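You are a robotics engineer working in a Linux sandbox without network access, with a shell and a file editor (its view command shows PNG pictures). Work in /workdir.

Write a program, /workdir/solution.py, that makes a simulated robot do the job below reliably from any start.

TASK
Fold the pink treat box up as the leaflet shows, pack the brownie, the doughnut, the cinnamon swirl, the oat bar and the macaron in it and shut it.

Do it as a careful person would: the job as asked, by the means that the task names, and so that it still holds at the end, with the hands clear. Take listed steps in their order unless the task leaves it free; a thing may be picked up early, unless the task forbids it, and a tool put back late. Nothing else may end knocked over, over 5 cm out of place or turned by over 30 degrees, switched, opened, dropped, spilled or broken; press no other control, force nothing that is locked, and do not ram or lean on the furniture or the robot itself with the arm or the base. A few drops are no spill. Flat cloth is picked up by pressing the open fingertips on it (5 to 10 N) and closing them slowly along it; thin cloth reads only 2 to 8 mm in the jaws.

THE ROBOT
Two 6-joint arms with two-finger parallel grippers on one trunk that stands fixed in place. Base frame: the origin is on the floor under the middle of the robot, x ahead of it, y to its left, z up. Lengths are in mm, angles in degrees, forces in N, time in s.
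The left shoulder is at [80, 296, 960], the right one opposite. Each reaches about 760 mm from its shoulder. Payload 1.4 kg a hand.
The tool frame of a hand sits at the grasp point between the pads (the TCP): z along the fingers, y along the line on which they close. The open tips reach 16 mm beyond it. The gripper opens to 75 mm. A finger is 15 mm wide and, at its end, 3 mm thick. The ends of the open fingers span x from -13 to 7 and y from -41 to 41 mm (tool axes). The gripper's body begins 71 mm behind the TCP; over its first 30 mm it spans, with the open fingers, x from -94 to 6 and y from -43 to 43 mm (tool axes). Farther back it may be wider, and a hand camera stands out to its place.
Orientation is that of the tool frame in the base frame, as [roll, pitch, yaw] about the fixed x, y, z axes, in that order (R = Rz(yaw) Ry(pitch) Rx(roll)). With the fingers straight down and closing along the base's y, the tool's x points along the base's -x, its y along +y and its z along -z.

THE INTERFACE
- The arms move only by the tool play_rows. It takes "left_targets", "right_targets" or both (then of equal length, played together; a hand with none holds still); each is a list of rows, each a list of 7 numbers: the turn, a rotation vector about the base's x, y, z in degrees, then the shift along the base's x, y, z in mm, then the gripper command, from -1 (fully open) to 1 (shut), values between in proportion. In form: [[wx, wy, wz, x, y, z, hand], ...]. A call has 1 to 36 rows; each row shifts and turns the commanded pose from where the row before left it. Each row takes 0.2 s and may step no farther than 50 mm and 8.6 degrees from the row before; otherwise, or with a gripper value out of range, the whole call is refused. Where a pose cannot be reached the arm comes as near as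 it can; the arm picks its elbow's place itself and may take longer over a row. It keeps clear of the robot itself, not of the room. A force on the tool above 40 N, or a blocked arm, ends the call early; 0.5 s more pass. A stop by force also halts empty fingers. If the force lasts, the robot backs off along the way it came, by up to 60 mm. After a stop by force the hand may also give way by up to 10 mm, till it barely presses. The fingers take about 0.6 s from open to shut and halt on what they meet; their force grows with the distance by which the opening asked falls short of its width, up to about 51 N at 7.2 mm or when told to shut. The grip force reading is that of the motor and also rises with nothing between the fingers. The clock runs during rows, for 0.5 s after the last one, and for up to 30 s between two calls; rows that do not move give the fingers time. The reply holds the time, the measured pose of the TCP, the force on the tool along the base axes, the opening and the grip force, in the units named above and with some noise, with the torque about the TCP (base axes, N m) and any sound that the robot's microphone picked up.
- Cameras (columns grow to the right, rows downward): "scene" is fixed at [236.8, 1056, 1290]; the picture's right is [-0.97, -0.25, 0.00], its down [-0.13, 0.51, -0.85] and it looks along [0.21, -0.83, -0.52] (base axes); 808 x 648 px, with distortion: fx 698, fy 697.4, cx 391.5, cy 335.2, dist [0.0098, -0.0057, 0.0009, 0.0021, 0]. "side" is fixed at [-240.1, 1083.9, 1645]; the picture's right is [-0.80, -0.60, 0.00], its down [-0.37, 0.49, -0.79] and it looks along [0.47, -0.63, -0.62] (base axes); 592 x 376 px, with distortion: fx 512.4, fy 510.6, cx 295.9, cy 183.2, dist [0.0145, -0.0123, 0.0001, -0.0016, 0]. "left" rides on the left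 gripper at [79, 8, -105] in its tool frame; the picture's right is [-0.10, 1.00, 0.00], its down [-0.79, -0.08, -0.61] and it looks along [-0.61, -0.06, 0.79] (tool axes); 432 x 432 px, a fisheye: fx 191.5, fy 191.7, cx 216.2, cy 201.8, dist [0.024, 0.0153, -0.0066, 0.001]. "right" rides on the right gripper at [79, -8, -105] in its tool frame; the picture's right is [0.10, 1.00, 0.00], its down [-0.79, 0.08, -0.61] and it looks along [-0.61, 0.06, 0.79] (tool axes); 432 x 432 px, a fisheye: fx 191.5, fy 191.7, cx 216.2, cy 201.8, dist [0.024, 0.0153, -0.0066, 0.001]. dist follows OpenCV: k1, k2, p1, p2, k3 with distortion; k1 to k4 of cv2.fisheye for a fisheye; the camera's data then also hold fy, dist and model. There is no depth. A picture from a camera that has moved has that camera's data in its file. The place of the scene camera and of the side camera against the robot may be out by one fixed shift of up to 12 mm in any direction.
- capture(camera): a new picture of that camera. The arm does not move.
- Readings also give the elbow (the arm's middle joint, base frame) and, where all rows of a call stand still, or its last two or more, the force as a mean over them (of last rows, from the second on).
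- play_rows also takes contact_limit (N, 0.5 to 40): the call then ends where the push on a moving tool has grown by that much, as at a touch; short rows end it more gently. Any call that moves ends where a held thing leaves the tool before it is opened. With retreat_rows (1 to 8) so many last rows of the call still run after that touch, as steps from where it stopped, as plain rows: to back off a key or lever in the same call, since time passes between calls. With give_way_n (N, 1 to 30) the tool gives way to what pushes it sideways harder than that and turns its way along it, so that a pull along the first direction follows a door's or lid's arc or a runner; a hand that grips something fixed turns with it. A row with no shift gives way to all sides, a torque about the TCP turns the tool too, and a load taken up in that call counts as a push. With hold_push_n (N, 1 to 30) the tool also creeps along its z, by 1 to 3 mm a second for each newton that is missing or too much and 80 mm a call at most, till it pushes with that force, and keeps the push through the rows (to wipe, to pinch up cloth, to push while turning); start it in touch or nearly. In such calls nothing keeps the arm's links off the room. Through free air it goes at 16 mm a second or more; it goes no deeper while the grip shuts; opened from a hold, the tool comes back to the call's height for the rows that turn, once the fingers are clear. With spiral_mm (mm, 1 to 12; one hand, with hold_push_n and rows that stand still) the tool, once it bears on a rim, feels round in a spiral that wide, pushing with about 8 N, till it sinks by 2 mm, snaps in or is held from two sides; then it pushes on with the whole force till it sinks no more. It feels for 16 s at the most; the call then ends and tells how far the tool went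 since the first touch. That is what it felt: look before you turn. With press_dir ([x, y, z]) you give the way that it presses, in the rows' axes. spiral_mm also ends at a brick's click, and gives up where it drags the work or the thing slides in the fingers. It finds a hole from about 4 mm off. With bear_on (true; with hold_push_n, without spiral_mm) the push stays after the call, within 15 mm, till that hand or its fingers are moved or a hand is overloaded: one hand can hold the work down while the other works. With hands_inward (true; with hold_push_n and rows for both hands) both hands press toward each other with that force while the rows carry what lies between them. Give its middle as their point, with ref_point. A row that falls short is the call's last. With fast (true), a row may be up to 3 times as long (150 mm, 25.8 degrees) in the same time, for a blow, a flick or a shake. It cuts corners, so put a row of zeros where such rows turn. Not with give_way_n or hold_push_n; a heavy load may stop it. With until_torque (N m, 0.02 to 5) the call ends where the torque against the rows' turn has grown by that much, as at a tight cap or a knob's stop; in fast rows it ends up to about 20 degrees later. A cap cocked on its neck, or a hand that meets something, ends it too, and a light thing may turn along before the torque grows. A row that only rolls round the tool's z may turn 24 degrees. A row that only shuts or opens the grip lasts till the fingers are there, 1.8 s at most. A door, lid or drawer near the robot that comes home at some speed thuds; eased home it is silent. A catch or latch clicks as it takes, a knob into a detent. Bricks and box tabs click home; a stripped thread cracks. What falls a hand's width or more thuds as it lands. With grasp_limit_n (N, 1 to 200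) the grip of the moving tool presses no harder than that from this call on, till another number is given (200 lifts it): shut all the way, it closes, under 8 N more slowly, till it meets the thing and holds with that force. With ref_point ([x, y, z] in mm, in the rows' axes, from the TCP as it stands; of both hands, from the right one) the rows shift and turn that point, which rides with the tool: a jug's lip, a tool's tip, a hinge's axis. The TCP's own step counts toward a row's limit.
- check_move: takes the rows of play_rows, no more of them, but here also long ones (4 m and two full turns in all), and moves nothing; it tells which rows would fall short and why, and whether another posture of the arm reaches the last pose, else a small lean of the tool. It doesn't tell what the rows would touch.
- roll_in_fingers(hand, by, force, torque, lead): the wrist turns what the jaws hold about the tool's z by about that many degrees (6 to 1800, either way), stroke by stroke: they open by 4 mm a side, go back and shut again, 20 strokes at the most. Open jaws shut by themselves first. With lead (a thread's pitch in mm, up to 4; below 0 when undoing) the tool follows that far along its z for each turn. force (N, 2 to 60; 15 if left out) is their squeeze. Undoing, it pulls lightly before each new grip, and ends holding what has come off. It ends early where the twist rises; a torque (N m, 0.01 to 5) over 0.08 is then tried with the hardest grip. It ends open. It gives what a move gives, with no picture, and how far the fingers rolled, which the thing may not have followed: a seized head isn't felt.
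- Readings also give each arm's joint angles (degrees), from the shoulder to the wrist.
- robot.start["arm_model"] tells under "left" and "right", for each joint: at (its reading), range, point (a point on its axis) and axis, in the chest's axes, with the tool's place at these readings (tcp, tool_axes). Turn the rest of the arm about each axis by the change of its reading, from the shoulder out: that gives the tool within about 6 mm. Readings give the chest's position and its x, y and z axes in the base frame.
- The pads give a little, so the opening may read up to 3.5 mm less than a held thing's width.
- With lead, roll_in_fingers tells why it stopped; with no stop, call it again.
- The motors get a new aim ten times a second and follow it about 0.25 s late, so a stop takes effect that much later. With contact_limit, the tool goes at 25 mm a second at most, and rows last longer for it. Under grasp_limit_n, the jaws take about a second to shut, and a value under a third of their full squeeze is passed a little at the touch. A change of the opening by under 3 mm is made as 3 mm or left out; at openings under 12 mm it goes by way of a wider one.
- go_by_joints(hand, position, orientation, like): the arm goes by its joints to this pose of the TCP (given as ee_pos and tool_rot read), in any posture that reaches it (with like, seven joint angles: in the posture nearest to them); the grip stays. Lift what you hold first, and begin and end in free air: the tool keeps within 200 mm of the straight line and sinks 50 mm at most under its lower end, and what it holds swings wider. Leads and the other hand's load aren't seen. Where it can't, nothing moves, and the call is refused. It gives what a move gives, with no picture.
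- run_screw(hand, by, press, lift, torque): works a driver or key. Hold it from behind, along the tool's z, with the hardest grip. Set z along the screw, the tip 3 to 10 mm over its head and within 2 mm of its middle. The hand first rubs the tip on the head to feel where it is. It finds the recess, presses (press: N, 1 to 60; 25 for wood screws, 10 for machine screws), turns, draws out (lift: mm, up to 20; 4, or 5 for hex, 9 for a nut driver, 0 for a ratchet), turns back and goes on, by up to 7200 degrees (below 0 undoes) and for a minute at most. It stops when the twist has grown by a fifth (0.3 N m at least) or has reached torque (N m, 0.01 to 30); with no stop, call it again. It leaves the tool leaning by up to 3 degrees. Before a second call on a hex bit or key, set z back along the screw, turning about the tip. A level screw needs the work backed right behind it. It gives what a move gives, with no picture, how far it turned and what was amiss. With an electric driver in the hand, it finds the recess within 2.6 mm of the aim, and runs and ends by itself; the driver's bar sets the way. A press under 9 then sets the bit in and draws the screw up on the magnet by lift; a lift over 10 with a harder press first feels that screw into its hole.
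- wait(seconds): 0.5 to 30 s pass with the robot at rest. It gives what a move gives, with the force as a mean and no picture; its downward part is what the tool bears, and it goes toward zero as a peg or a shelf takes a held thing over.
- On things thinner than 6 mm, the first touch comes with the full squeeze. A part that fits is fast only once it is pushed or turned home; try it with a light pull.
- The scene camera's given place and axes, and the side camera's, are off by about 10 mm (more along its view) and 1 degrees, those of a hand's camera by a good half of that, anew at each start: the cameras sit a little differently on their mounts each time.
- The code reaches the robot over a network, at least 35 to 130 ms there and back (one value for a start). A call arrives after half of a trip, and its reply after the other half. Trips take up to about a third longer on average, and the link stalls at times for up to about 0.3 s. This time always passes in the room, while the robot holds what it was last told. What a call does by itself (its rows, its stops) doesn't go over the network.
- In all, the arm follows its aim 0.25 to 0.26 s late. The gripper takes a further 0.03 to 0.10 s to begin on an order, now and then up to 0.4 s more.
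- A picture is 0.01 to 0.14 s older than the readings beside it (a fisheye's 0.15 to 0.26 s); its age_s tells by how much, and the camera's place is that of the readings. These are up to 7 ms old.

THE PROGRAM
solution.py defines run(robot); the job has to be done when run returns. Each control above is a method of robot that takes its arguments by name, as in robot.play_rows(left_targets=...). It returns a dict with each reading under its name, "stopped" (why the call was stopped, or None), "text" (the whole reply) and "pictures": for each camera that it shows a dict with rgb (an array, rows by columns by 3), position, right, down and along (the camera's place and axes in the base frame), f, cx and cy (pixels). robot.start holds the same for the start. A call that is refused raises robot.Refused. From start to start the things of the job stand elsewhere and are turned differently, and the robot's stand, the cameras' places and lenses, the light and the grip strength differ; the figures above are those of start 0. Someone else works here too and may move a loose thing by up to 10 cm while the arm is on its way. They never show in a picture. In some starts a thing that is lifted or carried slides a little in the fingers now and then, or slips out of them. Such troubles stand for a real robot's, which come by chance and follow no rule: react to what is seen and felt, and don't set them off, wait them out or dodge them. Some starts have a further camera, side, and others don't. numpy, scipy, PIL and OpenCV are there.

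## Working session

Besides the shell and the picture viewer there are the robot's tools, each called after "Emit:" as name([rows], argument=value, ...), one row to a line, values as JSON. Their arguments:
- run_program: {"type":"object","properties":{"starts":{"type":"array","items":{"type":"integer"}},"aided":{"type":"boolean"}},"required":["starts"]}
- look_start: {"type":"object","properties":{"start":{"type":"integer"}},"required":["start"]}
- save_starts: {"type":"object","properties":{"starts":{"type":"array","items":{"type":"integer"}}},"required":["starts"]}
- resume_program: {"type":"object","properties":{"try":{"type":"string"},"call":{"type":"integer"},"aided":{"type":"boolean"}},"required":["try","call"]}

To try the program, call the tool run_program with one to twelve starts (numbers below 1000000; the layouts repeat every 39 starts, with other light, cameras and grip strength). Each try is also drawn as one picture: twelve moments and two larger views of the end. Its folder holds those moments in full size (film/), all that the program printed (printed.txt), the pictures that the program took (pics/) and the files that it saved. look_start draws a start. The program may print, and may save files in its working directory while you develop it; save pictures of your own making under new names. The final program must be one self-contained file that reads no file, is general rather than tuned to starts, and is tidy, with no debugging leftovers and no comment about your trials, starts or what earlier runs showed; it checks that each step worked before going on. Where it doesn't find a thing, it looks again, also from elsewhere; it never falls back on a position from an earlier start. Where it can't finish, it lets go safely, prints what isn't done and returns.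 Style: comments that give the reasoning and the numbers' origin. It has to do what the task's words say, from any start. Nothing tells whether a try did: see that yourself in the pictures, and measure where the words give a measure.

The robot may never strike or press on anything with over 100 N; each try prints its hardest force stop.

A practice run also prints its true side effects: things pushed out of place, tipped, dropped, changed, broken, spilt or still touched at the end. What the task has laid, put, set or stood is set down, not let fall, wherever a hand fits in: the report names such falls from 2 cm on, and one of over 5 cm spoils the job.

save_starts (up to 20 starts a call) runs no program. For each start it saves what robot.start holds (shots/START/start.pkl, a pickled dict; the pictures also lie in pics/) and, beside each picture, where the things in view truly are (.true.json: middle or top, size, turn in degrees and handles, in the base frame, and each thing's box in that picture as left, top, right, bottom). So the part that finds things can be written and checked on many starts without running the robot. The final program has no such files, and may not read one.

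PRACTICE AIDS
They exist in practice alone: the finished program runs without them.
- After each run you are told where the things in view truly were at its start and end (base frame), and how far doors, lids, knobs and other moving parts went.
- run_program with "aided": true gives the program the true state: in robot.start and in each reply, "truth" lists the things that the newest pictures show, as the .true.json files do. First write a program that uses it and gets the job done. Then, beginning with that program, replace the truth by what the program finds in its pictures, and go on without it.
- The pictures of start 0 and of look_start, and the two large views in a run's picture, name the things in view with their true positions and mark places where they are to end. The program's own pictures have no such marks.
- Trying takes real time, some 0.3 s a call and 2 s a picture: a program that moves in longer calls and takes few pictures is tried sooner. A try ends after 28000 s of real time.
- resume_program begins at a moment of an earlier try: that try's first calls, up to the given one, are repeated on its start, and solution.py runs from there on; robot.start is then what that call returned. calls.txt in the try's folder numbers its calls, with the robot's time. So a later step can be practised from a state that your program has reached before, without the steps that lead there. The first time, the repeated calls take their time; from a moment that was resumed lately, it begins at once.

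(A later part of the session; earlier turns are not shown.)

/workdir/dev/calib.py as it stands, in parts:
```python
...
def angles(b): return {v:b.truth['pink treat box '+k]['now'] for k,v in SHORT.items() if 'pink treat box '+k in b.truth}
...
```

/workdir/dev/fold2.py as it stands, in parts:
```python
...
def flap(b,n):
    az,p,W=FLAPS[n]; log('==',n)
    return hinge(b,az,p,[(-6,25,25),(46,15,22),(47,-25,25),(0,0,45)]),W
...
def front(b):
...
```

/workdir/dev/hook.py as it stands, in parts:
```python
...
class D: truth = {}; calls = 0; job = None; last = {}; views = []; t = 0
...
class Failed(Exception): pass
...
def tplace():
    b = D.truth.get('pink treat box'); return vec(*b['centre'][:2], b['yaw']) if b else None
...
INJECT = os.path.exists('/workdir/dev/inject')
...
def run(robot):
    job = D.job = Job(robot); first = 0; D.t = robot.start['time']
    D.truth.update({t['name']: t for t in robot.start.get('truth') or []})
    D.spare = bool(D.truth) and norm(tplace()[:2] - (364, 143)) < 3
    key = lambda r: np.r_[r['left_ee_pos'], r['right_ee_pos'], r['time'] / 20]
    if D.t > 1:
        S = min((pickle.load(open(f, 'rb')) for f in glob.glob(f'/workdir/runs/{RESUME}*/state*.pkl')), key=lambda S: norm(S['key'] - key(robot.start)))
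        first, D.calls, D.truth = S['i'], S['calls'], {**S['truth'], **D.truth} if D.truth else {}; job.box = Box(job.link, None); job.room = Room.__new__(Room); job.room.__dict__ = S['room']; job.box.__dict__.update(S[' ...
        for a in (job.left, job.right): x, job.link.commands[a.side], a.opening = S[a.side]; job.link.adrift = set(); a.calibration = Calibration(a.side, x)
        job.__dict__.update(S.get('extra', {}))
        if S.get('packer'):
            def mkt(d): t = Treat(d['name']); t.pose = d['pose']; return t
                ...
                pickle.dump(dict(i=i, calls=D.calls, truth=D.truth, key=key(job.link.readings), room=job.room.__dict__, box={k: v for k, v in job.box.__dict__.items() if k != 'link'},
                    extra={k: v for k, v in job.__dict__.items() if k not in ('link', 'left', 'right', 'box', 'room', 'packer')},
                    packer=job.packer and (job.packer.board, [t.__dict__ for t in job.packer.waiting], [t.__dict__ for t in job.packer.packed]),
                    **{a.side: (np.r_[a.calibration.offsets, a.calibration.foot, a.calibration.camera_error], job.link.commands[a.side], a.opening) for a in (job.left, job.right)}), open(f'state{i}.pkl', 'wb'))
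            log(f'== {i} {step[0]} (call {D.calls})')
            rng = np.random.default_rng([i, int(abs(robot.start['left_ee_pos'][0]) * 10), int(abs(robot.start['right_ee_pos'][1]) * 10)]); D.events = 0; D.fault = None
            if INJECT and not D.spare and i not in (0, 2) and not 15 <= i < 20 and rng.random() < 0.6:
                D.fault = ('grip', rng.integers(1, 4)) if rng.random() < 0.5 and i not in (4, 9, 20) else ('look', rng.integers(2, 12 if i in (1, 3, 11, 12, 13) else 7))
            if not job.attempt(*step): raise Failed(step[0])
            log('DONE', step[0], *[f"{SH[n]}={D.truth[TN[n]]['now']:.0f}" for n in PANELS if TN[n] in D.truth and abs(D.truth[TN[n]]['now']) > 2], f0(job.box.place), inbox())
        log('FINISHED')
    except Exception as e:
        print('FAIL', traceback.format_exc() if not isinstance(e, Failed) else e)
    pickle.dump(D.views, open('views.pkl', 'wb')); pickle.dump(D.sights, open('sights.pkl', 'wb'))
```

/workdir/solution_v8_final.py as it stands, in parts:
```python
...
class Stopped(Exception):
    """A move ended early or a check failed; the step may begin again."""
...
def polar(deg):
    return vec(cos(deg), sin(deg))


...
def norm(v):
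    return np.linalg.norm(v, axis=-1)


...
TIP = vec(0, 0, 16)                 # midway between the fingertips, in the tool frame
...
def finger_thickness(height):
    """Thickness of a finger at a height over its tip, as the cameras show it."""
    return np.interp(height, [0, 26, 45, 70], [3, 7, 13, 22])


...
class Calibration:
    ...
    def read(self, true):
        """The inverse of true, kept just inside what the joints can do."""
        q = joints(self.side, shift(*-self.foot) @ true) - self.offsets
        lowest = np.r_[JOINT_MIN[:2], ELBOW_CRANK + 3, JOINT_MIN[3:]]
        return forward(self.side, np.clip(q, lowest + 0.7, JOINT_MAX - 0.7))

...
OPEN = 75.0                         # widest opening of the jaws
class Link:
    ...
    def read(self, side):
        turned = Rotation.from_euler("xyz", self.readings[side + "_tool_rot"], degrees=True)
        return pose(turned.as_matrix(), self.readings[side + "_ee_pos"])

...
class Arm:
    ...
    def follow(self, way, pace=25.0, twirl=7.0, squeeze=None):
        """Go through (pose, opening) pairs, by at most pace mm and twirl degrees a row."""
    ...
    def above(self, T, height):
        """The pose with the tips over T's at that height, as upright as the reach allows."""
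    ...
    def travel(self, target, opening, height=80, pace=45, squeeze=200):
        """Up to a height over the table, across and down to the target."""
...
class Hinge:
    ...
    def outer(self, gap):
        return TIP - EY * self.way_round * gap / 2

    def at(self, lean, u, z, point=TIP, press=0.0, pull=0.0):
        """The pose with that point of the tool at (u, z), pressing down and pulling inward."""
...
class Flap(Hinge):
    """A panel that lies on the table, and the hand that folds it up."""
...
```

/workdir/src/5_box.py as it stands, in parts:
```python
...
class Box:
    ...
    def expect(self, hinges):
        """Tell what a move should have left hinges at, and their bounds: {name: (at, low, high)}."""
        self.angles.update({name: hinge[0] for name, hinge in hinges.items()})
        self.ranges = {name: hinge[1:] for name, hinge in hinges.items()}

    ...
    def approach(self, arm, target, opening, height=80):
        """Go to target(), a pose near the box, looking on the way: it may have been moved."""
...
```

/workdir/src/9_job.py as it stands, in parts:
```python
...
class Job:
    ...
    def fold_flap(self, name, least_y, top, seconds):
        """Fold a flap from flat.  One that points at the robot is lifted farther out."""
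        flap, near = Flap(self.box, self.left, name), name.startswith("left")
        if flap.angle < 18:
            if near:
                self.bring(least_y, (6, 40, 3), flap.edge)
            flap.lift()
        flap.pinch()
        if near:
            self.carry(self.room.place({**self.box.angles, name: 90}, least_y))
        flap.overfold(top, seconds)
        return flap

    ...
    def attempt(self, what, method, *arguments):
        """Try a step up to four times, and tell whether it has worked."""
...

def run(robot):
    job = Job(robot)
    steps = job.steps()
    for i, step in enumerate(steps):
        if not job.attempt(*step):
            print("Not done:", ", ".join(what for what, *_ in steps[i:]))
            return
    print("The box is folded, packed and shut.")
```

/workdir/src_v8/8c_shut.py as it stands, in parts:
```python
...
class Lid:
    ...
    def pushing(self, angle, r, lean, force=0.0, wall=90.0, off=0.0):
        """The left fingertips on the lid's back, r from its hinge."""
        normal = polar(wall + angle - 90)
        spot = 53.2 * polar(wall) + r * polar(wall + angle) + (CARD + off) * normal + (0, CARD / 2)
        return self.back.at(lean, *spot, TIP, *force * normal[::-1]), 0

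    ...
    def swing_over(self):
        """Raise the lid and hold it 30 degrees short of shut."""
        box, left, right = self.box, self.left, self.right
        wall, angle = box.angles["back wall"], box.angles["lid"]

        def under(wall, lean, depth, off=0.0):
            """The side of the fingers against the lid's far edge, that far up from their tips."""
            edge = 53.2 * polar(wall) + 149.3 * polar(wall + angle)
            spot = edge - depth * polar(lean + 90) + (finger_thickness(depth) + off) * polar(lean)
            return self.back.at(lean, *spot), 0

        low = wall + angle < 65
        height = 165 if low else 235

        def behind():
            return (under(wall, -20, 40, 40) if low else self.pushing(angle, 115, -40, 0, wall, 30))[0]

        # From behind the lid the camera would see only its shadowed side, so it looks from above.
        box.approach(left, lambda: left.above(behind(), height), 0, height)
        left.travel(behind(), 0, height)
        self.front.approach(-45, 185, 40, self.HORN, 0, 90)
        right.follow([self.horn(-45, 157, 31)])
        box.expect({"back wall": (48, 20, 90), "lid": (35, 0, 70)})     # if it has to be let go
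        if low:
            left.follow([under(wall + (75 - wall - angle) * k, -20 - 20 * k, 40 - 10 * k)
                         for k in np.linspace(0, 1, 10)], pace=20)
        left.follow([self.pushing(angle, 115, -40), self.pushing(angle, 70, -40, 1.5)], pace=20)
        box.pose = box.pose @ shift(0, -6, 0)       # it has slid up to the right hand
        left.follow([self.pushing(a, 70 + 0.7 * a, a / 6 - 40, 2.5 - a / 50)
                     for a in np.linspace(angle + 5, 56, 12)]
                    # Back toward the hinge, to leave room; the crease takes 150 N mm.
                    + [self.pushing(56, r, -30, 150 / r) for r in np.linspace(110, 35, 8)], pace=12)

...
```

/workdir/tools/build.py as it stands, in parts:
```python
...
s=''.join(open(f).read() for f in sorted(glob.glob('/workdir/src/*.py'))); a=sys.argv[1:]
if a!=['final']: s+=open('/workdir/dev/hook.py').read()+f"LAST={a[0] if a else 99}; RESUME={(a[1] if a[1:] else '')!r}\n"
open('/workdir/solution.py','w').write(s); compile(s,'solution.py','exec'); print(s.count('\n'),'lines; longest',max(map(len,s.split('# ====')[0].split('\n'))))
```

```bash
cd /workdir && python3 - <<'E'
p='src/8c_shut.py'; s=open(p).read()
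a=s.index('        wall, angle = box.angles["back wall"], box.angles["lid"]\n\n        def under'); b=s.index('        self.front.approach(-45, 185')
s=s[:a]+'''
        def under(wall, angle, lean, depth, off=0.0):
            """The side of the fingers against the lid's far edge, that far up from their tips."""
            edge = 53.2 * polar(wall) + 149.3 * polar(wall + angle)
            spot = edge - depth * polar(lean + 90) + (finger_thickness(depth) + off) * polar(lean)
            return self.back.at(lean, *spot), 0

        def behind():
            wall, angle = box.angles["back wall"], box.angles["lid"]
            return (under(wall, angle, -20, 40, 40) if wall + angle < 65
                    else self.pushing(angle, 115, -40, 0, wall, 30))[0]

        # From behind the lid the camera would see only its shadowed side, so it looks from above.
        # After an earlier go the lid may stand upright, 200 mm high.
        height = 165 if box.angles["lid"] < 10 else 235
        box.approach(left, lambda: left.above(behind(), height), 0, height)
        wall, angle = box.angles["back wall"], box.angles["lid"]
        left.travel(behind(), 0, height)
'''+s[b:]
old='''        if low:
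            left.follow([under(wall + (75 - wall - angle) * k, -20 - 20 * k, 40 - 10 * k)
'''
new='''        if wall + angle < 65:
            left.follow([under(wall + (75 - wall - angle) * k, angle, -20 - 20 * k, 40 - 10 * k)
'''
assert old in s; open(p,'w').write(s.replace(old,new))
p='src/9_job.py'; s=open(p).read()
old='''        if flap.angle < 18:
            if near:
'''
new='''        if flap.angle:                              # an earlier go has bent it: see how far
            flap.approach(0, 0, 80, TIP, OPEN)
        if flap.angle < 18:
            if near:
'''
assert old in s; open(p,'w').write(s.replace(old,new))
p='dev/hook.py'; s=open(p).read()
s=s.replace("            if not job.attempt(*step): raise Failed(step[0])","""            if INJECT and i == 20: D.fault = ('look', rng.integers(5, 7))
            if INJECT and i == 4: D.fault = ('look', 6)
            if not job.attempt(*step): raise Failed(step[0])""")
s=s.replace("D.spare = bool(D.truth) and norm(tplace()[:2] - (364, 143)) < 3","D.spare = False")
# a pinch that misses: the open jaws shove the box by the raised flap
s=s.replace("def run(robot):\n    job = D.job","""_pinch = Flap.pinch; D.missed = set()
def pinch(self):
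    if INJECT and self.name == 'right wing' and self.name not in D.missed and self.angle < 40:
        D.missed.add(self.name); u, z = self.width * polar(self.angle); o = self.outer(70)
        self.approach(0, u + 7, z + 4, o, 70, 25); self.expect(45, 0, 95)
        self.arm.follow([(self.at(0, a, 6, o), 70) for a in (u + 7, u - 35)], pace=8); raise Stopped('TEST missed pinch')
    _pinch(self)
Flap.pinch = pinch
def run(robot):
    job = D.job""")
open(p,'w').write(s)
E
python3 tools/build.py 99 && python3 -c "import solution" && sed -n '/def swing_over/,/def tuck/p' src/8c_shut.py | head -40
```

```text
2279 lines; longest 103
    def swing_over(self):
        """Raise the lid and hold it 30 degrees short of shut."""
        box, left, right = self.box, self.left, self.right

        def under(wall, angle, lean, depth, off=0.0):
            """The side of the fingers against the lid's far edge, that far up from their tips."""
            edge = 53.2 * polar(wall) + 149.3 * polar(wall + angle)
            spot = edge - depth * polar(lean + 90) + (finger_thickness(depth) + off) * polar(lean)
            return self.back.at(lean, *spot), 0

        def behind():
            wall, angle = box.angles["back wall"], box.angles["lid"]
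            return (under(wall, angle, -20, 40, 40) if wall + angle < 65
                    else self.pushing(angle, 115, -40, 0, wall, 30))[0]

        # From behind the lid the camera would see only its shadowed side, so it looks from above.
        # After an earlier go the lid may stand upright, 200 mm high.
        height = 165 if box.angles["lid"] < 10 else 235
        box.approach(left, lambda: left.above(behind(), height), 0, height)
        wall, angle = box.angles["back wall"], box.angles["lid"]
        left.travel(behind(), 0, height)
        self.front.approach(-45, 185, 40, self.HORN, 0, 90)
        right.follow([self.horn(-45, 157, 31)])
        box.expect({"back wall": (48, 20, 90), "lid": (35, 0, 70)})     # if it has to be let go
        if wall + angle < 65:
            left.follow([under(wall + (75 - wall - angle) * k, angle, -20 - 20 * k, 40 - 10 * k)
                         for k in np.linspace(0, 1, 10)], pace=20)
        left.follow([self.pushing(angle, 115, -40), self.pushing(angle, 70, -40, 1.5)], pace=20)
        box.pose = box.pose @ shift(0, -6, 0)       # it has slid up to the right hand
        left.follow([self.pushing(a, 70 + 0.7 * a, a / 6 - 40, 2.5 - a / 50)
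                     for a in np.linspace(angle + 5, 56, 12)]
                    # Back toward the hinge, to leave room; the crease takes 150 N mm.
                    + [self.pushing(56, r, -30, 150 / r) for r in np.linspace(110, 35, 8)], pace=12)

    def tuck(self):
```

Emit:
run_program(starts=[246,20,27,15,22,33], aided=true)

```text
start 246: the program ran to its end; ended at 1524 s after 922 calls; force stops 0; side effects: none; picture: runs/126_start246/film.png
truly, at the start (base frame, mm): pink treat box middle [364.0, 143.0, 741.0], turned 14.0 degrees; brownie middle [449.0, -267.0, 766.0], turned 91.0 degrees; pink treat box inside top [364.0, 145.0, 743.0], turned 14.0 degrees; doughnut middle [364.0, -263.0, 763.0], turned 87.0 degrees; cinnamon swirl middle [279.0, -258.0, 763.0], turned 127.0 degrees; oat bar middle [431.0, -163.0, 763.0], turned 174.0 degrees; macaron middle [312.0, -157.0, 764.0], turned 87.0 degrees; serving board middle [369.0, -208.0, 746.0], turned 87.0 degrees; pink treat box left front ear middle [270.0, 12.0, 741.0], turned to -0.0 degrees (shut 90.0, open 0.0); pink treat box left side middle [245.0, 114.0, 741.0], turned to 0.0 degrees (shut 90.0, open 0.0); pink treat box front wall middle [390.0, 41.0, 741.0], turned to -0.0 degrees (shut 90.0, open 0.0); pink treat box wall top middle [397.0, 12.0, 741.0], turned to -0.0 degrees (shut 90.0, open 0.0); pink treat box inner wall middle [404.0, -17.0, 741.0], turned to -0.0 degrees (shut 90.0, open 0.0); pink treat box left back ear middle [220.0, 216.0, 741.0], turned to 0.0 degrees (shut 90.0, open 0.0); pink treat box back wall middle [339.0, 246.0, 741.0], turned to -0.0 degrees (shut 90.0, open 0.0); pink treat box right front ear middle [509.0, 71.0,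 741.0], turned to -0.0 degrees (shut 90.0, open 0.0)
truly, at the end (base frame, mm): pink treat box middle [371.0, 93.0, 741.0], turned 0.0 degrees; brownie middle [325.0, 77.0, 757.0], turned 180.0 degrees; pink treat box inside top [371.0, 94.0, 743.0], turned 0.0 degrees; doughnut middle [318.0, 135.0, 754.0], turned 89.0 degrees; oat bar middle [411.0, 72.0, 754.0], turned 179.0 degrees; serving board middle [369.0, -208.0, 746.0], turned 87.0 degrees; pink treat box left back ear middle [304.0, 169.0, 768.0], turned to 89.5 degrees (shut 90.0, open 0.0); pink treat box back wall middle [372.0, 173.0, 768.0], turned to 87.7 degrees (shut 90.0, open 0.0); pink treat box lid middle [371.0, 100.0, 794.0], turned to 92.8 degrees (shut 90.0, open 0.0); pink treat box left lid wing middle [282.0, 97.0, 774.0], turned to 97.2 degrees (shut 90.0, open 0.0); pink treat box left side middle [275.0, 93.0, 768.0], turned to 89.4 degrees (shut 90.0, open 0.0); pink treat box right side middle [468.0, 92.0, 768.0], turned to 90.1 degrees (shut 90.0, open 0.0); red t-shirt middle [473.0, 790.0, 742.0], its own corners (two of the hem, then the upper outer ends) [[238.0, 628.0, 742.0], [244.0, 960.0, 742.0], [592.0, 1041.0, 743.0], [583.0, 536.0, 743.0]], the middle of its top edge [676.0, 787.0, 742.0], 100% lying open; pink treat box wall top middle [371.0, 17.0, 795.0], turned to 88.8 degrees (shut 90.0, open 0.0)
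truly, parts that move: pink treat box left front ear turns from 90 (shut) to 0 (open) degrees: -0 at the start, -0.7 to 150.2 on the way, 89.6 at the end; pink treat box left side turns from 90 (shut) to 0 (open) degrees: 0 at the start, 0 to 134.8 on the way, 89.4 at the end; pink treat box front wall turns from 90 (shut) to 0 (open) degrees: -0 at the start, -0.1 to 91 on the way, 89.5 at the end; pink treat box wall top turns from 90 (shut) to 0 (open) degrees: -0 at the start, -0 to 92.8 on the way, 88.8 at the end; pink treat box inner wall turns from 90 (shut) to 0 (open) degrees: -0 at the start, -0 to 125.3 on the way, 90.5 at the end; pink treat box left back ear turns from 90 (shut) to 0 (open) degrees: 0 at the start, -0.7 to 154.6 on the way, 89.5 at the end; pink treat box back wall turns from 90 (shut) to 0 (open) degrees: -0 at the start, -0.4 to 90.5 on the way, 87.7 at the end; pink treat box right front ear turns from 90 (shut) to 0 (open) degrees: -0 at the start, -0.8 to 152.8 on the way, 89.6 at the end
lift the inner wall's edge: TEST look lift+14
fold the left back ear: TEST grip fold_ear+21
fold the lid's right wing: TEST missed pinch
fold the lid's right wing: TEST grip bring+20
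fold the lid's left wing: TEST grip pinch+20
shut the lid: TEST look tuck+11

start 20: the program ran to its end; ended at 1501 s after 998 calls; force stops 0; side effects: none; picture: runs/126_start20/film.png
truly, at the start (base frame, mm): pink treat box middle [465.0, 209.0, 741.0], turned -27.0 degrees; brownie middle [418.0, -86.0, 766.0], turned -80.0 degrees; pink treat box inside top [466.0, 210.0, 743.0], turned -27.0 degrees; doughnut middle [502.0, -76.0, 763.0], turned -84.0 degrees; cinnamon swirl middle [587.0, -67.0, 763.0], turned -44.0 degrees; oat bar middle [453.0, -186.0, 763.0], turned 3.0 degrees; macaron middle [572.0, -172.0, 764.0], turned -84.0 degrees; pink treat box left front ear middle [308.0, 171.0, 741.0], turned to -0.0 degrees (shut 90.0, open 0.0); pink treat box wall top middle [403.0, 88.0, 741.0], turned to -0.0 degrees (shut 90.0, open 0.0); pink treat box inner wall middle [390.0, 62.0, 741.0], turned to -0.0 degrees (shut 90.0, open 0.0); pink treat box front wall middle [417.0, 115.0, 741.0], turned to -0.0 degrees (shut 90.0, open 0.0); pink treat box left side middle [356.0, 265.0, 741.0], turned to 0.0 degrees (shut 90.0, open 0.0); serving board middle [507.0, -131.0, 746.0], turned -84.0 degrees; pink treat box right front ear middle [527.0, 59.0, 741.0], turned to -0.0 degrees (shut 90.0, open 0.0); pink treat box left back ear middle [404.0, 358.0, 741.0], turned to 0.0 degrees (shut 90.0, open 0.0); pink treat box right side middle [575.0, 152.0, 741.0], turned to 0.0 degrees (shut 90.0, open 0.0)
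truly, at the end (base frame, mm): pink treat box middle [409.0, 102.0, 741.0], turned -1.0 degrees; brownie middle [418.0, -86.0, 766.0], turned -80.0 degrees; pink treat box inside top [409.0, 104.0, 743.0], turned -1.0 degrees; doughnut middle [502.0, -76.0, 763.0], turned -84.0 degrees; cinnamon swirl middle [606.0, -68.0, 763.0], turned -38.0 degrees; oat bar middle [453.0, -185.0, 763.0], turned 3.0 degrees; macaron middle [409.0, 149.0, 755.0], turned -9.0 degrees; pink treat box lid flap middle [413.0, 366.0, 854.0], turned to 48.1 degrees (shut 90.0, open 0.0); pink treat box left lid wing middle [323.0, 290.0, 819.0], turned to 96.9 degrees (shut 90.0, open 0.0); pink treat box lid middle [412.0, 295.0, 799.0], turned to -0.6 degrees (shut 90.0, open 0.0); pink treat box right lid wing middle [500.0, 287.0, 819.0], turned to 100.3 degrees (shut 90.0, open 0.0); pink treat box left back ear middle [343.0, 180.0, 768.0], turned to 88.1 degrees (shut 90.0, open 0.0); pink treat box back wall middle [411.0, 205.0, 754.0], turned to 27.4 degrees (shut 90.0, open 0.0); pink treat box right back ear middle [478.0, 178.0, 768.0], turned to 88.8 degrees (shut 90.0, open 0.0); pink treat box left side middle [313.0, 104.0, 768.0], turned to 89.4 degrees (shut 90.0, open 0.0); serving board middle [507.0, -131.0, 746.0], turned -84.0 degrees
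truly, parts that move: pink treat box left front ear turns from 90 (shut) to 0 (open) degrees: -0 at the start, -0.6 to 154.6 on the way, 89.6 at the end; pink treat box wall top turns from 90 (shut) to 0 (open) degrees: -0 at the start, -0 to 92.2 on the way, 88.5 at the end; pink treat box inner wall turns from 90 (shut) to 0 (open) degrees: -0 at the start, -0 to 123.9 on the way, 90.7 at the end; pink treat box front wall turns from 90 (shut) to 0 (open) degrees: -0 at the start, -0.1 to 90.6 on the way, 89.5 at the end; pink treat box left side turns from 90 (shut) to 0 (open) degrees: 0 at the start, 0 to 134.7 on the way, 89.4 at the end; pink treat box right front ear turns from 90 (shut) to 0 (open) degrees: -0 at the start, -0.7 to 154.7 on the way, 89.6 at the end; pink treat box left back ear turns from 90 (shut) to 0 (open) degrees: 0 at the start, -0.6 to 154.3 on the way, 88.1 at the end; pink treat box right side turns from 90 (shut) to 0 (open) degrees: 0 at the start, 0 to 134.6 on the way, 89.8 at the end
fold the right side: TEST look draw_near+29
fold the left side: TEST look stroke+7
lift the inner wall's edge: TEST look lift+14
fold the right back ear: TEST look fold_ear+28
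lock the front wall: TEST look pin_base+5
fold the lid's flap: TEST grip overfold+5
fold the lid's right wing: TEST missed pinch
fold the lid's right wing: TEST grip overfold+5
fold the lid's left wing: TEST look stroke+7
raise the back wall: TEST grip crease_back_wall+11
pack treat 2 of 5: right arm: stopped in row 2 (right hand): the held thing left the tool; the commanded pose is now the measured one
pack treat 2 of 5: right arm: stopped in row 2 (right hand): the held thing left the tool; the commanded pose is now the measured one
pack treat 2 of 5: right arm: stopped in row 2 (right hand): the held thing left the tool; the commanded pose is now the measured one
pack treat 2 of 5: right arm: stopped in row 2 (right hand): the held thing left the tool; the commanded pose is now the measured one
FAIL pack treat 2 of 5

start 27: the program ran to its end; ended at 1291 s after 823 calls; force stops 0; side effects: none; picture: runs/126_start27/film.png
truly, at the start (base frame, mm): pink treat box middle [365.0, 169.0, 741.0], turned -7.0 degrees; brownie middle [251.0, -78.0, 766.0], turned -93.0 degrees; pink treat box inside top [365.0, 171.0, 743.0], turned -7.0 degrees; doughnut middle [335.0, -88.0, 763.0], turned -97.0 degrees; cinnamon swirl middle [420.0, -98.0, 763.0], turned -57.0 degrees; oat bar middle [262.0, -183.0, 763.0], turned -10.0 degrees; macaron middle [381.0, -197.0, 764.0], turned -97.0 degrees; serving board middle [327.0, -142.0, 746.0], turned -97.0 degrees; pink treat box front wall middle [352.0, 64.0, 741.0], turned to -0.0 degrees (shut 90.0, open 0.0); pink treat box wall top middle [349.0, 34.0, 741.0], turned to -0.0 degrees (shut 90.0, open 0.0); pink treat box left front ear middle [230.0, 79.0, 741.0], turned to -0.0 degrees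 (shut 90.0, open 0.0); pink treat box inner wall middle [345.0, 5.0, 741.0], turned to -0.0 degrees (shut 90.0, open 0.0); pink treat box left side middle [243.0, 183.0, 741.0], turned to 0.0 degrees (shut 90.0, open 0.0); pink treat box right front ear middle [475.0, 50.0, 741.0], turned to -0.0 degrees (shut 90.0, open 0.0); pink treat box right side middle [487.0, 154.0, 741.0], turned to 0.0 degrees (shut 90.0, open 0.0); pink treat box back wall middle [377.0, 274.0, 741.0], turned to -0.0 degrees (shut 90.0, open 0.0)
truly, at the end (base frame, mm): pink treat box middle [449.0, 19.0, 758.0], turned -82.0 degrees; brownie middle [251.0, -78.0, 766.0], turned -93.0 degrees; pink treat box inside top [451.0, 19.0, 760.0], turned -82.0 degrees; doughnut middle [335.0, -88.0, 763.0], turned -97.0 degrees; cinnamon swirl middle [419.0, -99.0, 763.0], turned -56.0 degrees; oat bar middle [262.0, -183.0, 763.0], turned -10.0 degrees; macaron middle [381.0, -197.0, 764.0], turned -97.0 degrees; serving board middle [327.0, -142.0, 746.0], turned -97.0 degrees; pink treat box right front ear middle [381.0, -56.0, 799.0], turned to 86.0 degrees (shut 90.0, open 0.0); pink treat box left side middle [435.0, 120.0, 767.0], turned to 83.9 degrees (shut 90.0, open 0.0); pink treat box right side middle [463.0, -74.0, 802.0], turned to 83.9 degrees (shut 90.0, open 0.0); pink treat box left front ear middle [362.0, 81.0, 775.0], turned to 86.2 degrees (shut 90.0, open 0.0); pink treat box left lid wing middle [594.0, 147.0, 842.0], turned to 94.8 degrees (shut 90.0, open 0.0); pink treat box left back ear middle [517.0, 104.0, 775.0], turned to 83.1 degrees (shut 90.0, open 0.0); pink treat box wall top middle [339.0, 11.0, 803.0], turned to 44.0 degrees (shut 90.0, open 0.0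); pink treat box inner wall middle [364.0, 16.0, 813.0], turned to 69.5 degrees (shut 90.0, open 0.0)
truly, parts that move: pink treat box front wall turns from 90 (shut) to 0 (open) degrees: -0 at the start, -0.1 to 90.6 on the way, 52.7 at the end; pink treat box wall top turns from 90 (shut) to 0 (open) degrees: -0 at the start, -0 to 82.3 on the way, 44 at the end; pink treat box left front ear turns from 90 (shut) to 0 (open) degrees: -0 at the start, -0.3 to 155 on the way, 86.2 at the end; pink treat box inner wall turns from 90 (shut) to 0 (open) degrees: -0 at the start, -0 to 124.5 on the way, 69.5 at the end; pink treat box left side turns from 90 (shut) to 0 (open) degrees: 0 at the start, 0 to 134.5 on the way, 83.9 at the end; pink treat box right front ear turns from 90 (shut) to 0 (open) degrees: -0 at the start, -1.9 to 150.6 on the way, 86 at the end; pink treat box right side turns from 90 (shut) to 0 (open) degrees: 0 at the start, 0 to 135.9 on the way, 83.9 at the end; pink treat box back wall turns from 90 (shut) to 0 (open) degrees: -0 at the start, -0.6 to 66.3 on the way, 37 at the end
fold the right side: TEST grip overfold+5
lift the inner wall's edge: TEST look lift+14
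fold the left back ear: TEST grip fold_ear+24
lock the front wall: TEST look roll_inner_wall+11
fold the lid's right wing: TEST missed pinch
fold the lid's right wing: TEST look bring+23
fold the lid's left wing: TEST grip pinch+20
raise the back wall: the box does not look as it should
raise the back wall: the box does not look as it should
raise the back wall: the box does not look as it should
raise the back wall: TEST look draw_near+20
FAIL raise the back wall

start 15: the program ran to its end; ended at 1300 s after 837 calls; force stops 0; side effects: none; picture: runs/126_start15/film.png
truly, at the start (base frame, mm): pink treat box middle [401.0, 345.0, 741.0], turned 36.0 degrees; brownie middle [370.0, -119.0, 766.0], turned 13.0 degrees; pink treat box inside top [400.0, 346.0, 743.0], turned 36.0 degrees; doughnut middle [357.0, -35.0, 763.0], turned 9.0 degrees; cinnamon swirl middle [343.0, 49.0, 763.0], turned 49.0 degrees; oat bar middle [468.0, -80.0, 763.0], turned 96.0 degrees; macaron middle [449.0, 39.0, 764.0], turned 9.0 degrees; pink treat box left side middle [302.0, 272.0, 741.0], turned to 0.0 degrees (shut 90.0, open 0.0); pink treat box left back ear middle [240.0, 356.0, 741.0], turned to 0.0 degrees (shut 90.0, open 0.0); pink treat box left front ear middle [364.0, 187.0, 741.0], turned to -0.0 degrees (shut 90.0, open 0.0); pink treat box back wall middle [338.0, 430.0, 741.0], turned to -0.0 degrees (shut 90.0, open 0.0); pink treat box front wall middle [464.0, 260.0, 741.0], turned to -0.0 degrees (shut 90.0, open 0.0); pink treat box left lid wing middle [186.0, 447.0, 741.0], turned to 0.0 degrees (shut 90.0, open 0.0); pink treat box wall top middle [482.0, 235.0, 741.0], turned to -0.0 degrees (shut 90.0, open 0.0);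 pink treat box inner wall middle [499.0, 212.0, 741.0], turned to -0.0 degrees (shut 90.0, open 0.0); pink treat box lid middle [279.0, 511.0, 741.0], turned to -0.0 degrees (shut 90.0, open 0.0)
truly, at the end (base frame, mm): pink treat box middle [355.0, 285.0, 742.0], turned 10.0 degrees; brownie middle [370.0, -118.0, 766.0], turned 13.0 degrees; pink treat box inside top [354.0, 287.0, 744.0], turned 10.0 degrees; doughnut middle [357.0, -35.0, 763.0], turned 9.0 degrees; cinnamon swirl middle [365.0, 109.0, 757.0], turned 73.0 degrees; oat bar middle [468.0, -80.0, 763.0], turned 96.0 degrees; macaron middle [453.0, 127.0, 752.0], turned 24.0 degrees; pink treat box left lid wing middle [229.0, 469.0, 778.0], turned to 94.3 degrees (shut 90.0, open 0.0); pink treat box lid middle [318.0, 486.0, 757.0], turned to 14.2 degrees (shut 90.0, open 0.0); pink treat box lid flap middle [303.0, 569.0, 791.0], turned to 46.3 degrees (shut 90.0, open 0.0); pink treat box left back ear middle [269.0, 351.0, 775.0], turned to 79.1 degrees (shut 90.0, open 0.0); pink treat box right lid wing middle [405.0, 501.0, 777.0], turned to 100.1 degrees (shut 90.0, open 0.0); pink treat box right back ear middle [413.0, 373.0, 775.0], turned to 87.6 degrees (shut 90.0, open 0.0); pink treat box back wall middle [336.0, 389.0, 742.0], turned to -2.8 degrees (shut 90.0, open 0.0); pink treat box left side middle [255.0, 266.0, 769.0], turned to 79.8 degrees (shut 90.0, open 0.0); pink treat box right side middle [455.0, 303.0, 769.0], turned to 78.9 degrees (shut 90.0, open 0.0)
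truly, parts that move: pink treat box left side turns from 90 (shut) to 0 (open) degrees: 0 at the start, 0 to 135.1 on the way, 79.8 at the end; pink treat box left back ear turns from 90 (shut) to 0 (open) degrees: 0 at the start, -1 to 152.7 on the way, 79.1 at the end; pink treat box left front ear turns from 90 (shut) to 0 (open) degrees: -0 at the start, -1 to 154 on the way, 82.1 at the end; pink treat box back wall turns from 90 (shut) to 0 (open) degrees: -0 at the start, -3.6 to 19.1 on the way, -2.8 at the end; pink treat box front wall turns from 90 (shut) to 0 (open) degrees: -0 at the start, -0.1 to 91.8 on the way, 17 at the end; pink treat box left lid wing turns from 90 (shut) to 0 (open) degrees: 0 at the start, 0 to 159.8 on the way, 94.3 at the end; pink treat box wall top turns from 90 (shut) to 0 (open) degrees: -0 at the start, -0.1 to 83.1 on the way, 47.8 at the end; pink treat box inner wall turns from 90 (shut) to 0 (open) degrees: -0 at the start, -0 to 124 on the way, 73.4 at the end
fold the right side: TEST grip pinch+20
lift the inner wall's edge: TEST look lift+14
fold the left back ear: TEST grip fold_ear+24
lock the front wall: TEST grip roll_inner_wall+44
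fold the lid's flap: TEST look pinch+6
fold the lid's right wing: TEST missed pinch
fold the lid's right wing: TEST grip bring+20
raise the back wall: TEST look crease_back_wall+9
raise the back wall: the box is out of reach
raise the back wall: the box is out of reach
raise the back wall: the front wall is not between the fingers
FAIL raise the back wall

start 22: the program ran to its end; ended at 589 s after 387 calls; force stops 1, the hardest at 40 N; side effects: treat box on the floor; picture: runs/126_start22/film.png
truly, at the start (base frame, mm): pink treat box middle [447.0, 167.0, 741.0], turned -4.0 degrees; brownie middle [363.0, -135.0, 766.0], turned -83.0 degrees; pink treat box inside top [447.0, 169.0, 743.0], turned -4.0 degrees; doughnut middle [447.0, -130.0, 763.0], turned -87.0 degrees; cinnamon swirl middle [532.0, -125.0, 763.0], turned -47.0 degrees; oat bar middle [392.0, -237.0, 763.0], turned 0.0 degrees; macaron middle [511.0, -230.0, 764.0], turned -87.0 degrees; pink treat box left front ear middle [317.0, 70.0, 741.0], turned to -0.0 degrees (shut 90.0, open 0.0); serving board middle [449.0, -185.0, 746.0], turned -87.0 degrees; pink treat box left side middle [324.0, 175.0, 741.0], turned to 0.0 degrees (shut 90.0, open 0.0); pink treat box wall top middle [438.0, 31.0, 741.0], turned to -0.0 degrees (shut 90.0, open 0.0); pink treat box front wall middle [440.0, 61.0, 741.0], turned to -0.0 degrees (shut 90.0, open 0.0); pink treat box inner wall middle [436.0, 2.0, 741.0], turned to -0.0 degrees (shut 90.0, open 0.0); pink treat box left back ear middle [331.0, 280.0, 741.0], turned to 0.0 degrees (shut 90.0, open 0.0); pink treat box back wall middle [454.0, 272.0, 741.0], turned to -0.0 degrees (shut 90.0, open 0.0); pink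 treat box right front ear middle [563.0, 54.0, 741.0], turned to -0.0 degrees (shut 90.0, open 0.0)
truly, at the end (base frame, mm): pink treat box middle [544.0, 322.0, 2.0], turned 127.0 degrees; brownie middle [363.0, -135.0, 766.0], turned -83.0 degrees; doughnut middle [447.0, -130.0, 763.0], turned -87.0 degrees; cinnamon swirl middle [532.0, -125.0, 763.0], turned -47.0 degrees; oat bar middle [392.0, -237.0, 763.0], turned 0.0 degrees; macaron middle [511.0, -230.0, 764.0], turned -87.0 degrees; serving board middle [449.0, -185.0, 746.0], turned -87.0 degrees
truly, parts that move: pink treat box left front ear turns from 90 (shut) to 0 (open) degrees: -0 at the start, -0.8 to 154.3 on the way, 70.4 at the end; pink treat box left side turns from 90 (shut) to 0 (open) degrees: 0 at the start, 0 to 134.9 on the way, 72.7 at the end; pink treat box wall top turns from 90 (shut) to 0 (open) degrees: -0 at the start, -0.8 to 9.3 on the way, -0.8 at the end; pink treat box front wall turns from 90 (shut) to 0 (open) degrees: -0 at the start, -0.6 to 0.7 on the way, -0.6 at the end; pink treat box inner wall turns from 90 (shut) to 0 (open) degrees: -0 at the start, -0 to 54.1 on the way, 18.2 at the end; pink treat box left back ear turns from 90 (shut) to 0 (open) degrees: 0 at the start, -0.8 to 0.2 on the way, -0.8 at the end; pink treat box back wall turns from 90 (shut) to 0 (open) degrees: -0 at the start, -1.3 to 0.3 on the way, -1.3 at the end; pink treat box right front ear turns from 90 (shut) to 0 (open) degrees: -0 at the start, -1 to 154.3 on the way, 89.2 at the end
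fold the right side: TEST look draw_near+20
lift the inner wall's edge: TEST look lift+14
fold the right front ear: TEST grip fold_ear+21
fold the left front ear: TEST grip fold_ear+24
fold the left front ear: the box does not look as it should
fold the left front ear: the box is out of reach
fold the left front ear: the box is out of reach
FAIL fold the left front ear

start 33: the program ran to its end; ended at 1528 s after 977 calls; force stops 0; side effects: none; picture: runs/126_start33/film.png
truly, at the start (base frame, mm): pink treat box middle [400.0, 278.0, 741.0], turned 7.0 degrees; brownie middle [222.0, -67.0, 766.0], turned -76.0 degrees; pink treat box inside top [400.0, 280.0, 743.0], turned 7.0 degrees; doughnut middle [305.0, -51.0, 763.0], turned -80.0 degrees; cinnamon swirl middle [389.0, -36.0, 763.0], turned -40.0 degrees; oat bar middle [263.0, -164.0, 763.0], turned 7.0 degrees; macaron middle [381.0, -142.0, 764.0], turned -80.0 degrees; pink treat box left front ear middle [292.0, 158.0, 741.0], turned to -0.0 degrees (shut 90.0, open 0.0); pink treat box wall top middle [418.0, 143.0, 741.0], turned to -0.0 degrees (shut 90.0, open 0.0); pink treat box front wall middle [414.0, 173.0, 741.0], turned to -0.0 degrees (shut 90.0, open 0.0); pink treat box inner wall middle [421.0, 114.0, 741.0], turned to -0.0 degrees (shut 90.0, open 0.0); pink treat box left side middle [278.0, 262.0, 741.0], turned to 0.0 degrees (shut 90.0, open 0.0); serving board middle [313.0, -106.0, 746.0], turned -80.0 degrees; pink treat box right front ear middle [536.0, 189.0, 741.0], turned to -0.0 degrees (shut 90.0, open 0.0); pink treat box left back ear middle [265.0, 366.0, 741.0], turned to 0.0 degrees (shut 90.0, open 0.0); pink treat box back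 wall middle [387.0, 383.0, 741.0], turned to -0.0 degrees (shut 90.0, open 0.0)
truly, at the end (base frame, mm): pink treat box middle [392.0, 101.0, 741.0], turned -1.0 degrees; brownie middle [347.0, 85.0, 757.0], turned 180.0 degrees; pink treat box inside top [392.0, 103.0, 743.0], turned -1.0 degrees; doughnut middle [342.0, 144.0, 754.0], turned -78.0 degrees; oat bar middle [429.0, 79.0, 754.0], turned -3.0 degrees; pink treat box left back ear middle [326.0, 178.0, 768.0], turned to 89.5 degrees (shut 90.0, open 0.0); pink treat box back wall middle [393.0, 181.0, 768.0], turned to 87.7 degrees (shut 90.0, open 0.0); serving board middle [313.0, -106.0, 746.0], turned -80.0 degrees; pink treat box lid middle [392.0, 108.0, 793.0], turned to 93.2 degrees (shut 90.0, open 0.0); pink treat box left lid wing middle [302.0, 106.0, 773.0], turned to 95.3 degrees (shut 90.0, open 0.0); pink treat box left side middle [295.0, 102.0, 768.0], turned to 89.4 degrees (shut 90.0, open 0.0); pink treat box right side middle [489.0, 99.0, 768.0], turned to 89.7 degrees (shut 90.0, open 0.0)
truly, parts that move: pink treat box left front ear turns from 90 (shut) to 0 (open) degrees: -0 at the start, -0.2 to 154.5 on the way, 89.6 at the end; pink treat box wall top turns from 90 (shut) to 0 (open) degrees: -0 at the start, -0.1 to 91.5 on the way, 88.6 at the end; pink treat box front wall turns from 90 (shut) to 0 (open) degrees: -0 at the start, -0.1 to 90.7 on the way, 89.5 at the end; pink treat box inner wall turns from 90 (shut) to 0 (open) degrees: -0 at the start, -0 to 124.6 on the way, 90.6 at the end; pink treat box left side turns from 90 (shut) to 0 (open) degrees: 0 at the start, 0 to 134.2 on the way, 89.4 at the end; pink treat box right front ear turns from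 90 (shut) to 0 (open) degrees: -0 at the start, -1 to 154.2 on the way, 89.6 at the end; pink treat box left back ear turns from 90 (shut) to 0 (open) degrees: 0 at the start, -0.1 to 154.6 on the way, 89.5 at the end; pink treat box back wall turns from 90 (shut) to 0 (open) degrees: -0 at the start, -0.4 to 90.5 on the way, 87.7 at the end
fold the left side: TEST look stroke+7
lift the inner wall's edge: TEST look lift+14
fold the right front ear: TEST grip fold_ear+21
fold the right back ear: TEST grip fold_ear+21
fold the lid's flap: TEST look lift+14
fold the lid's right wing: TEST missed pinch
fold the lid's left wing: TEST grip overfold+5
shut the lid: TEST look tuck+11
```

```bash
cd /workdir
tools/lg 126_start27 10 | sed -n '/TEST/,$p' | cut -c1-118 | tail -22; echo; tools/lg 126_start15 10 | sed -n '/TEST/,$p' | cut -c1-118 | tail -22
```

```text
718 m r roll_inner_wall+44 p-55,-80,19 e0,-4,2 F-0,-3,3 g8.4/50 | 393,138,2
719 m r roll_inner_wall+47 p-55,-80,19 e0,-4,0 F2,2,2 g8.6/17 | 393,138,2
722 m l lock_front+13 p67,41,82 e1,-1,2 F-3,1,1 g0.0/39 | 393,138,1 RFE=90 WT=59 IW=120
728 look l press_wall_top+13 #66 d4 n65 a0.99 z2.6 err -8.7,-0.8,0.1
732 look l press_wall_top+13 #67 d7 n53 a0.99 z-0.6 err -15.3,-3.6,0.2
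736 m l press_wall_top+15 p71,-69,55 e-11,3,16 F3,-0,20 g0.0/38 | 394,138,1
738 m l press_wall_top+20 p71,-68,53 e-15,4,21 F-1,1,26 g0.0/39 | 394,138,1
740 m r press_wall_top+22 p-50,-71,19 e8,8,4 F3,3,5 g8.6/17 | 394,138,1 z743 WT=61
742 m l press_wall_top+20 p69,-69,51 e-18,4,22 F-1,1,29 g0.0/39 | 394,138,1 z743 IW=118
743 m r press_wall_top+22 p-50,-71,17 e9,10,6 F3,2,11 g8.9/18 | 394,138,1 WT=64 IW=116
745 m l press_wall_top+20 p69,-69,51 e-19,4,23 F-1,1,29 g0.0/38 | 394,138,1
746 m r press_wall_top+22 p-51,-72,16 e11,12,9 F1,1,12 g8.9/18 | 394,138,1 WT=72 IW=108
748 ! heard : click, click
748 m l press_wall_top+20 p69,-68,49 e-20,5,24 F-1,1,30 g0.0/39 | 393,138,1 WT=80 IW=100
750 m r press_wall_top+22 p-51,-73,14 e12,13,10 F-1,-1,14 g9.2/18 | 393,137,1
751 m l press_wall_top+20 p69,-68,48 e-21,4,24 F1,-1,30 g0.0/38 | 393,137,1
752 m r press_wall_top+22 p-51,-73,14 e12,13,10 F1,1,14 g9.2/18 | 393,137,1
754 m r press_wall_top+24 p-50,-71,16 e6,3,4 F2,2,5 g9.2/19 | 393,137,1 WT=82 IW=98
756 m l press_wall_top+25 p72,-71,85 e2,1,0 F-2,2,-1 g0.0/38 | 393,137,1
758 m l lock_front+24 p73,59,90 e-1,-0,-0 F4,-0,-0 g0.0/39 | 393,137,1
760 m r let_front_wall_go+2 p-55,-108,123 e0,-0,-2 F1,0,-1 g74.8/0 | 393,137,1
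766 DONE lock the front wall RS=89 LS=89 RBE=83 LBE=79 RFE=90 LFE=90 FW=90 WT=81 IW=98 379,134,1 

724 m r roll_inner_wall+44 p-56,-80,17 e-1,-4,-0 F-2,-4,0 g8.0/59 | 381,208,1
726 m r roll_inner_wall+47 p-56,-80,17 e-1,-4,-2 F-1,-1,-0 g8.8/20 | 381,208,1
728 m l lock_front+13 p66,39,82 e-0,-0,1 F-3,-1,1 g0.0/41 | 381,208,1 WT=59 IW=121
735 look l press_wall_top+13 #67 d2 n91 a0.99 z2.9 err 5.3,-2.5,-0.6
738 look l press_wall_top+13 #68 d4 n60 a0.99 z3.6 err 1.2,-1.1,-0.4
742 m l press_wall_top+15 p70,-72,57 e-14,7,18 F-0,-0,23 g0.0/41 | 381,209,1
744 m l press_wall_top+20 p69,-71,56 e-19,9,21 F1,-1,27 g0.0/41 | 381,209,1
745 m r press_wall_top+22 p-54,-75,16 e3,4,2 F2,3,5 g8.8/20 | 381,209,1 WT=61
747 m l press_wall_top+20 p69,-71,55 e-21,10,24 F-1,-0,30 g0.0/40 | 381,209,1 IW=118
748 m r press_wall_top+22 p-53,-76,15 e6,6,6 F1,1,7 g8.8/21 | 381,209,1
750 m l press_wall_top+20 p68,-71,54 e-22,10,24 F-1,0,29 g0.0/41 | 381,209,1
752 m r press_wall_top+22 p-55,-76,14 e7,8,9 F-0,-1,10 g8.8/18 | 381,209,1 WT=68 IW=112
754 m l press_wall_top+20 p68,-71,53 e-23,11,24 F-0,-0,30 g0.0/41 | 381,209,1 RS=88 WT=73 IW=107
755 ! heard : click, click
755 m r press_wall_top+22 p-55,-77,12 e8,10,10 F3,1,13 g9.1/19 | 381,209,1 WT=81 IW=100
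757 m l press_wall_top+20 p69,-70,53 e-23,12,24 F1,-1,30 g0.0/40 | 381,209,1
758 m r press_wall_top+22 p-55,-77,12 e8,10,10 F0,1,12 g9.1/19 | 381,209,1
759 m r press_wall_top+24 p-53,-76,13 e3,2,5 F-0,-1,5 g9.1/19 | 381,209,1 WT=83 IW=98
761 m l press_wall_top+25 p69,-70,82 e-1,2,-3 F0,-1,-2 g0.0/40 | 381,209,1
763 m l lock_front+24 p69,58,89 e-2,-1,-1 F2,1,-1 g0.0/41 | 381,209,1
766 m r let_front_wall_go+2 p-54,-108,122 e1,-0,-3 F0,0,-2 g74.9/0 | 381,209,1
772 DONE lock the front wall RS=89 LS=89 RBE=88 LBE=72 RFE=90 LFE=90 FW=90 WT=82 IW=98 382,207,1 
```

```bash
cd /workdir; ls; ls src src_v8 tools dev; wc -l src/* solution_v8_final.py
```

```text
dev
log.txt
out
pics
runs
shots
solution.py
solution_v6_final.py
solution_v7_final.py
solution_v8_final.py
src
src_v1
src_v2
src_v3
src_v4
src_v5
src_v6
src_v7
src_v8
start0
tools
dev:
__pycache__
bot.py
calib.py
cam.py
exp_click.py
fold.py
fold2.py
fold3.py
hook.py
inject
kin.py
model.py
pack.py

src:
1_geom.py
2_blank.py
3_calib.py
4_arm.py
5_box.py
6_fold.py
7_walls.py
8a_treats.py
8b_pack.py
8c_shut.py
9_job.py

src_v8:
1_geom.py
2_blank.py
3_calib.py
4_arm.py
5_box.py
6_fold.py
7_walls.py
8a_treats.py
8b_pack.py
8c_shut.py
9_job.py

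tools:
build.py
chk.py
ed.py
fitbody.py
fitguard.py
kq.py
last.sh
layouts.py
lg
lg.sh
lib.py
mont.py
names.py
pics.py
show.py
sights.py
strokes.py
sv.py
table.py
tang.py
tcal.py
teval.py
tfit.py
tlabel.py
top.py
tplan.py
tput.py
ts.py
ttrack.py
tv.py
   207 src/1_geom.py
   278 src/2_blank.py
    84 src/3_calib.py
   188 src/4_arm.py
   129 src/5_box.py
   220 src/6_fold.py
   147 src/7_walls.py
   156 src/8a_treats.py
   341 src/8b_pack.py
   102 src/8c_shut.py
   278 src/9_job.py
  2124 solution_v8_final.py
  4254 total
```

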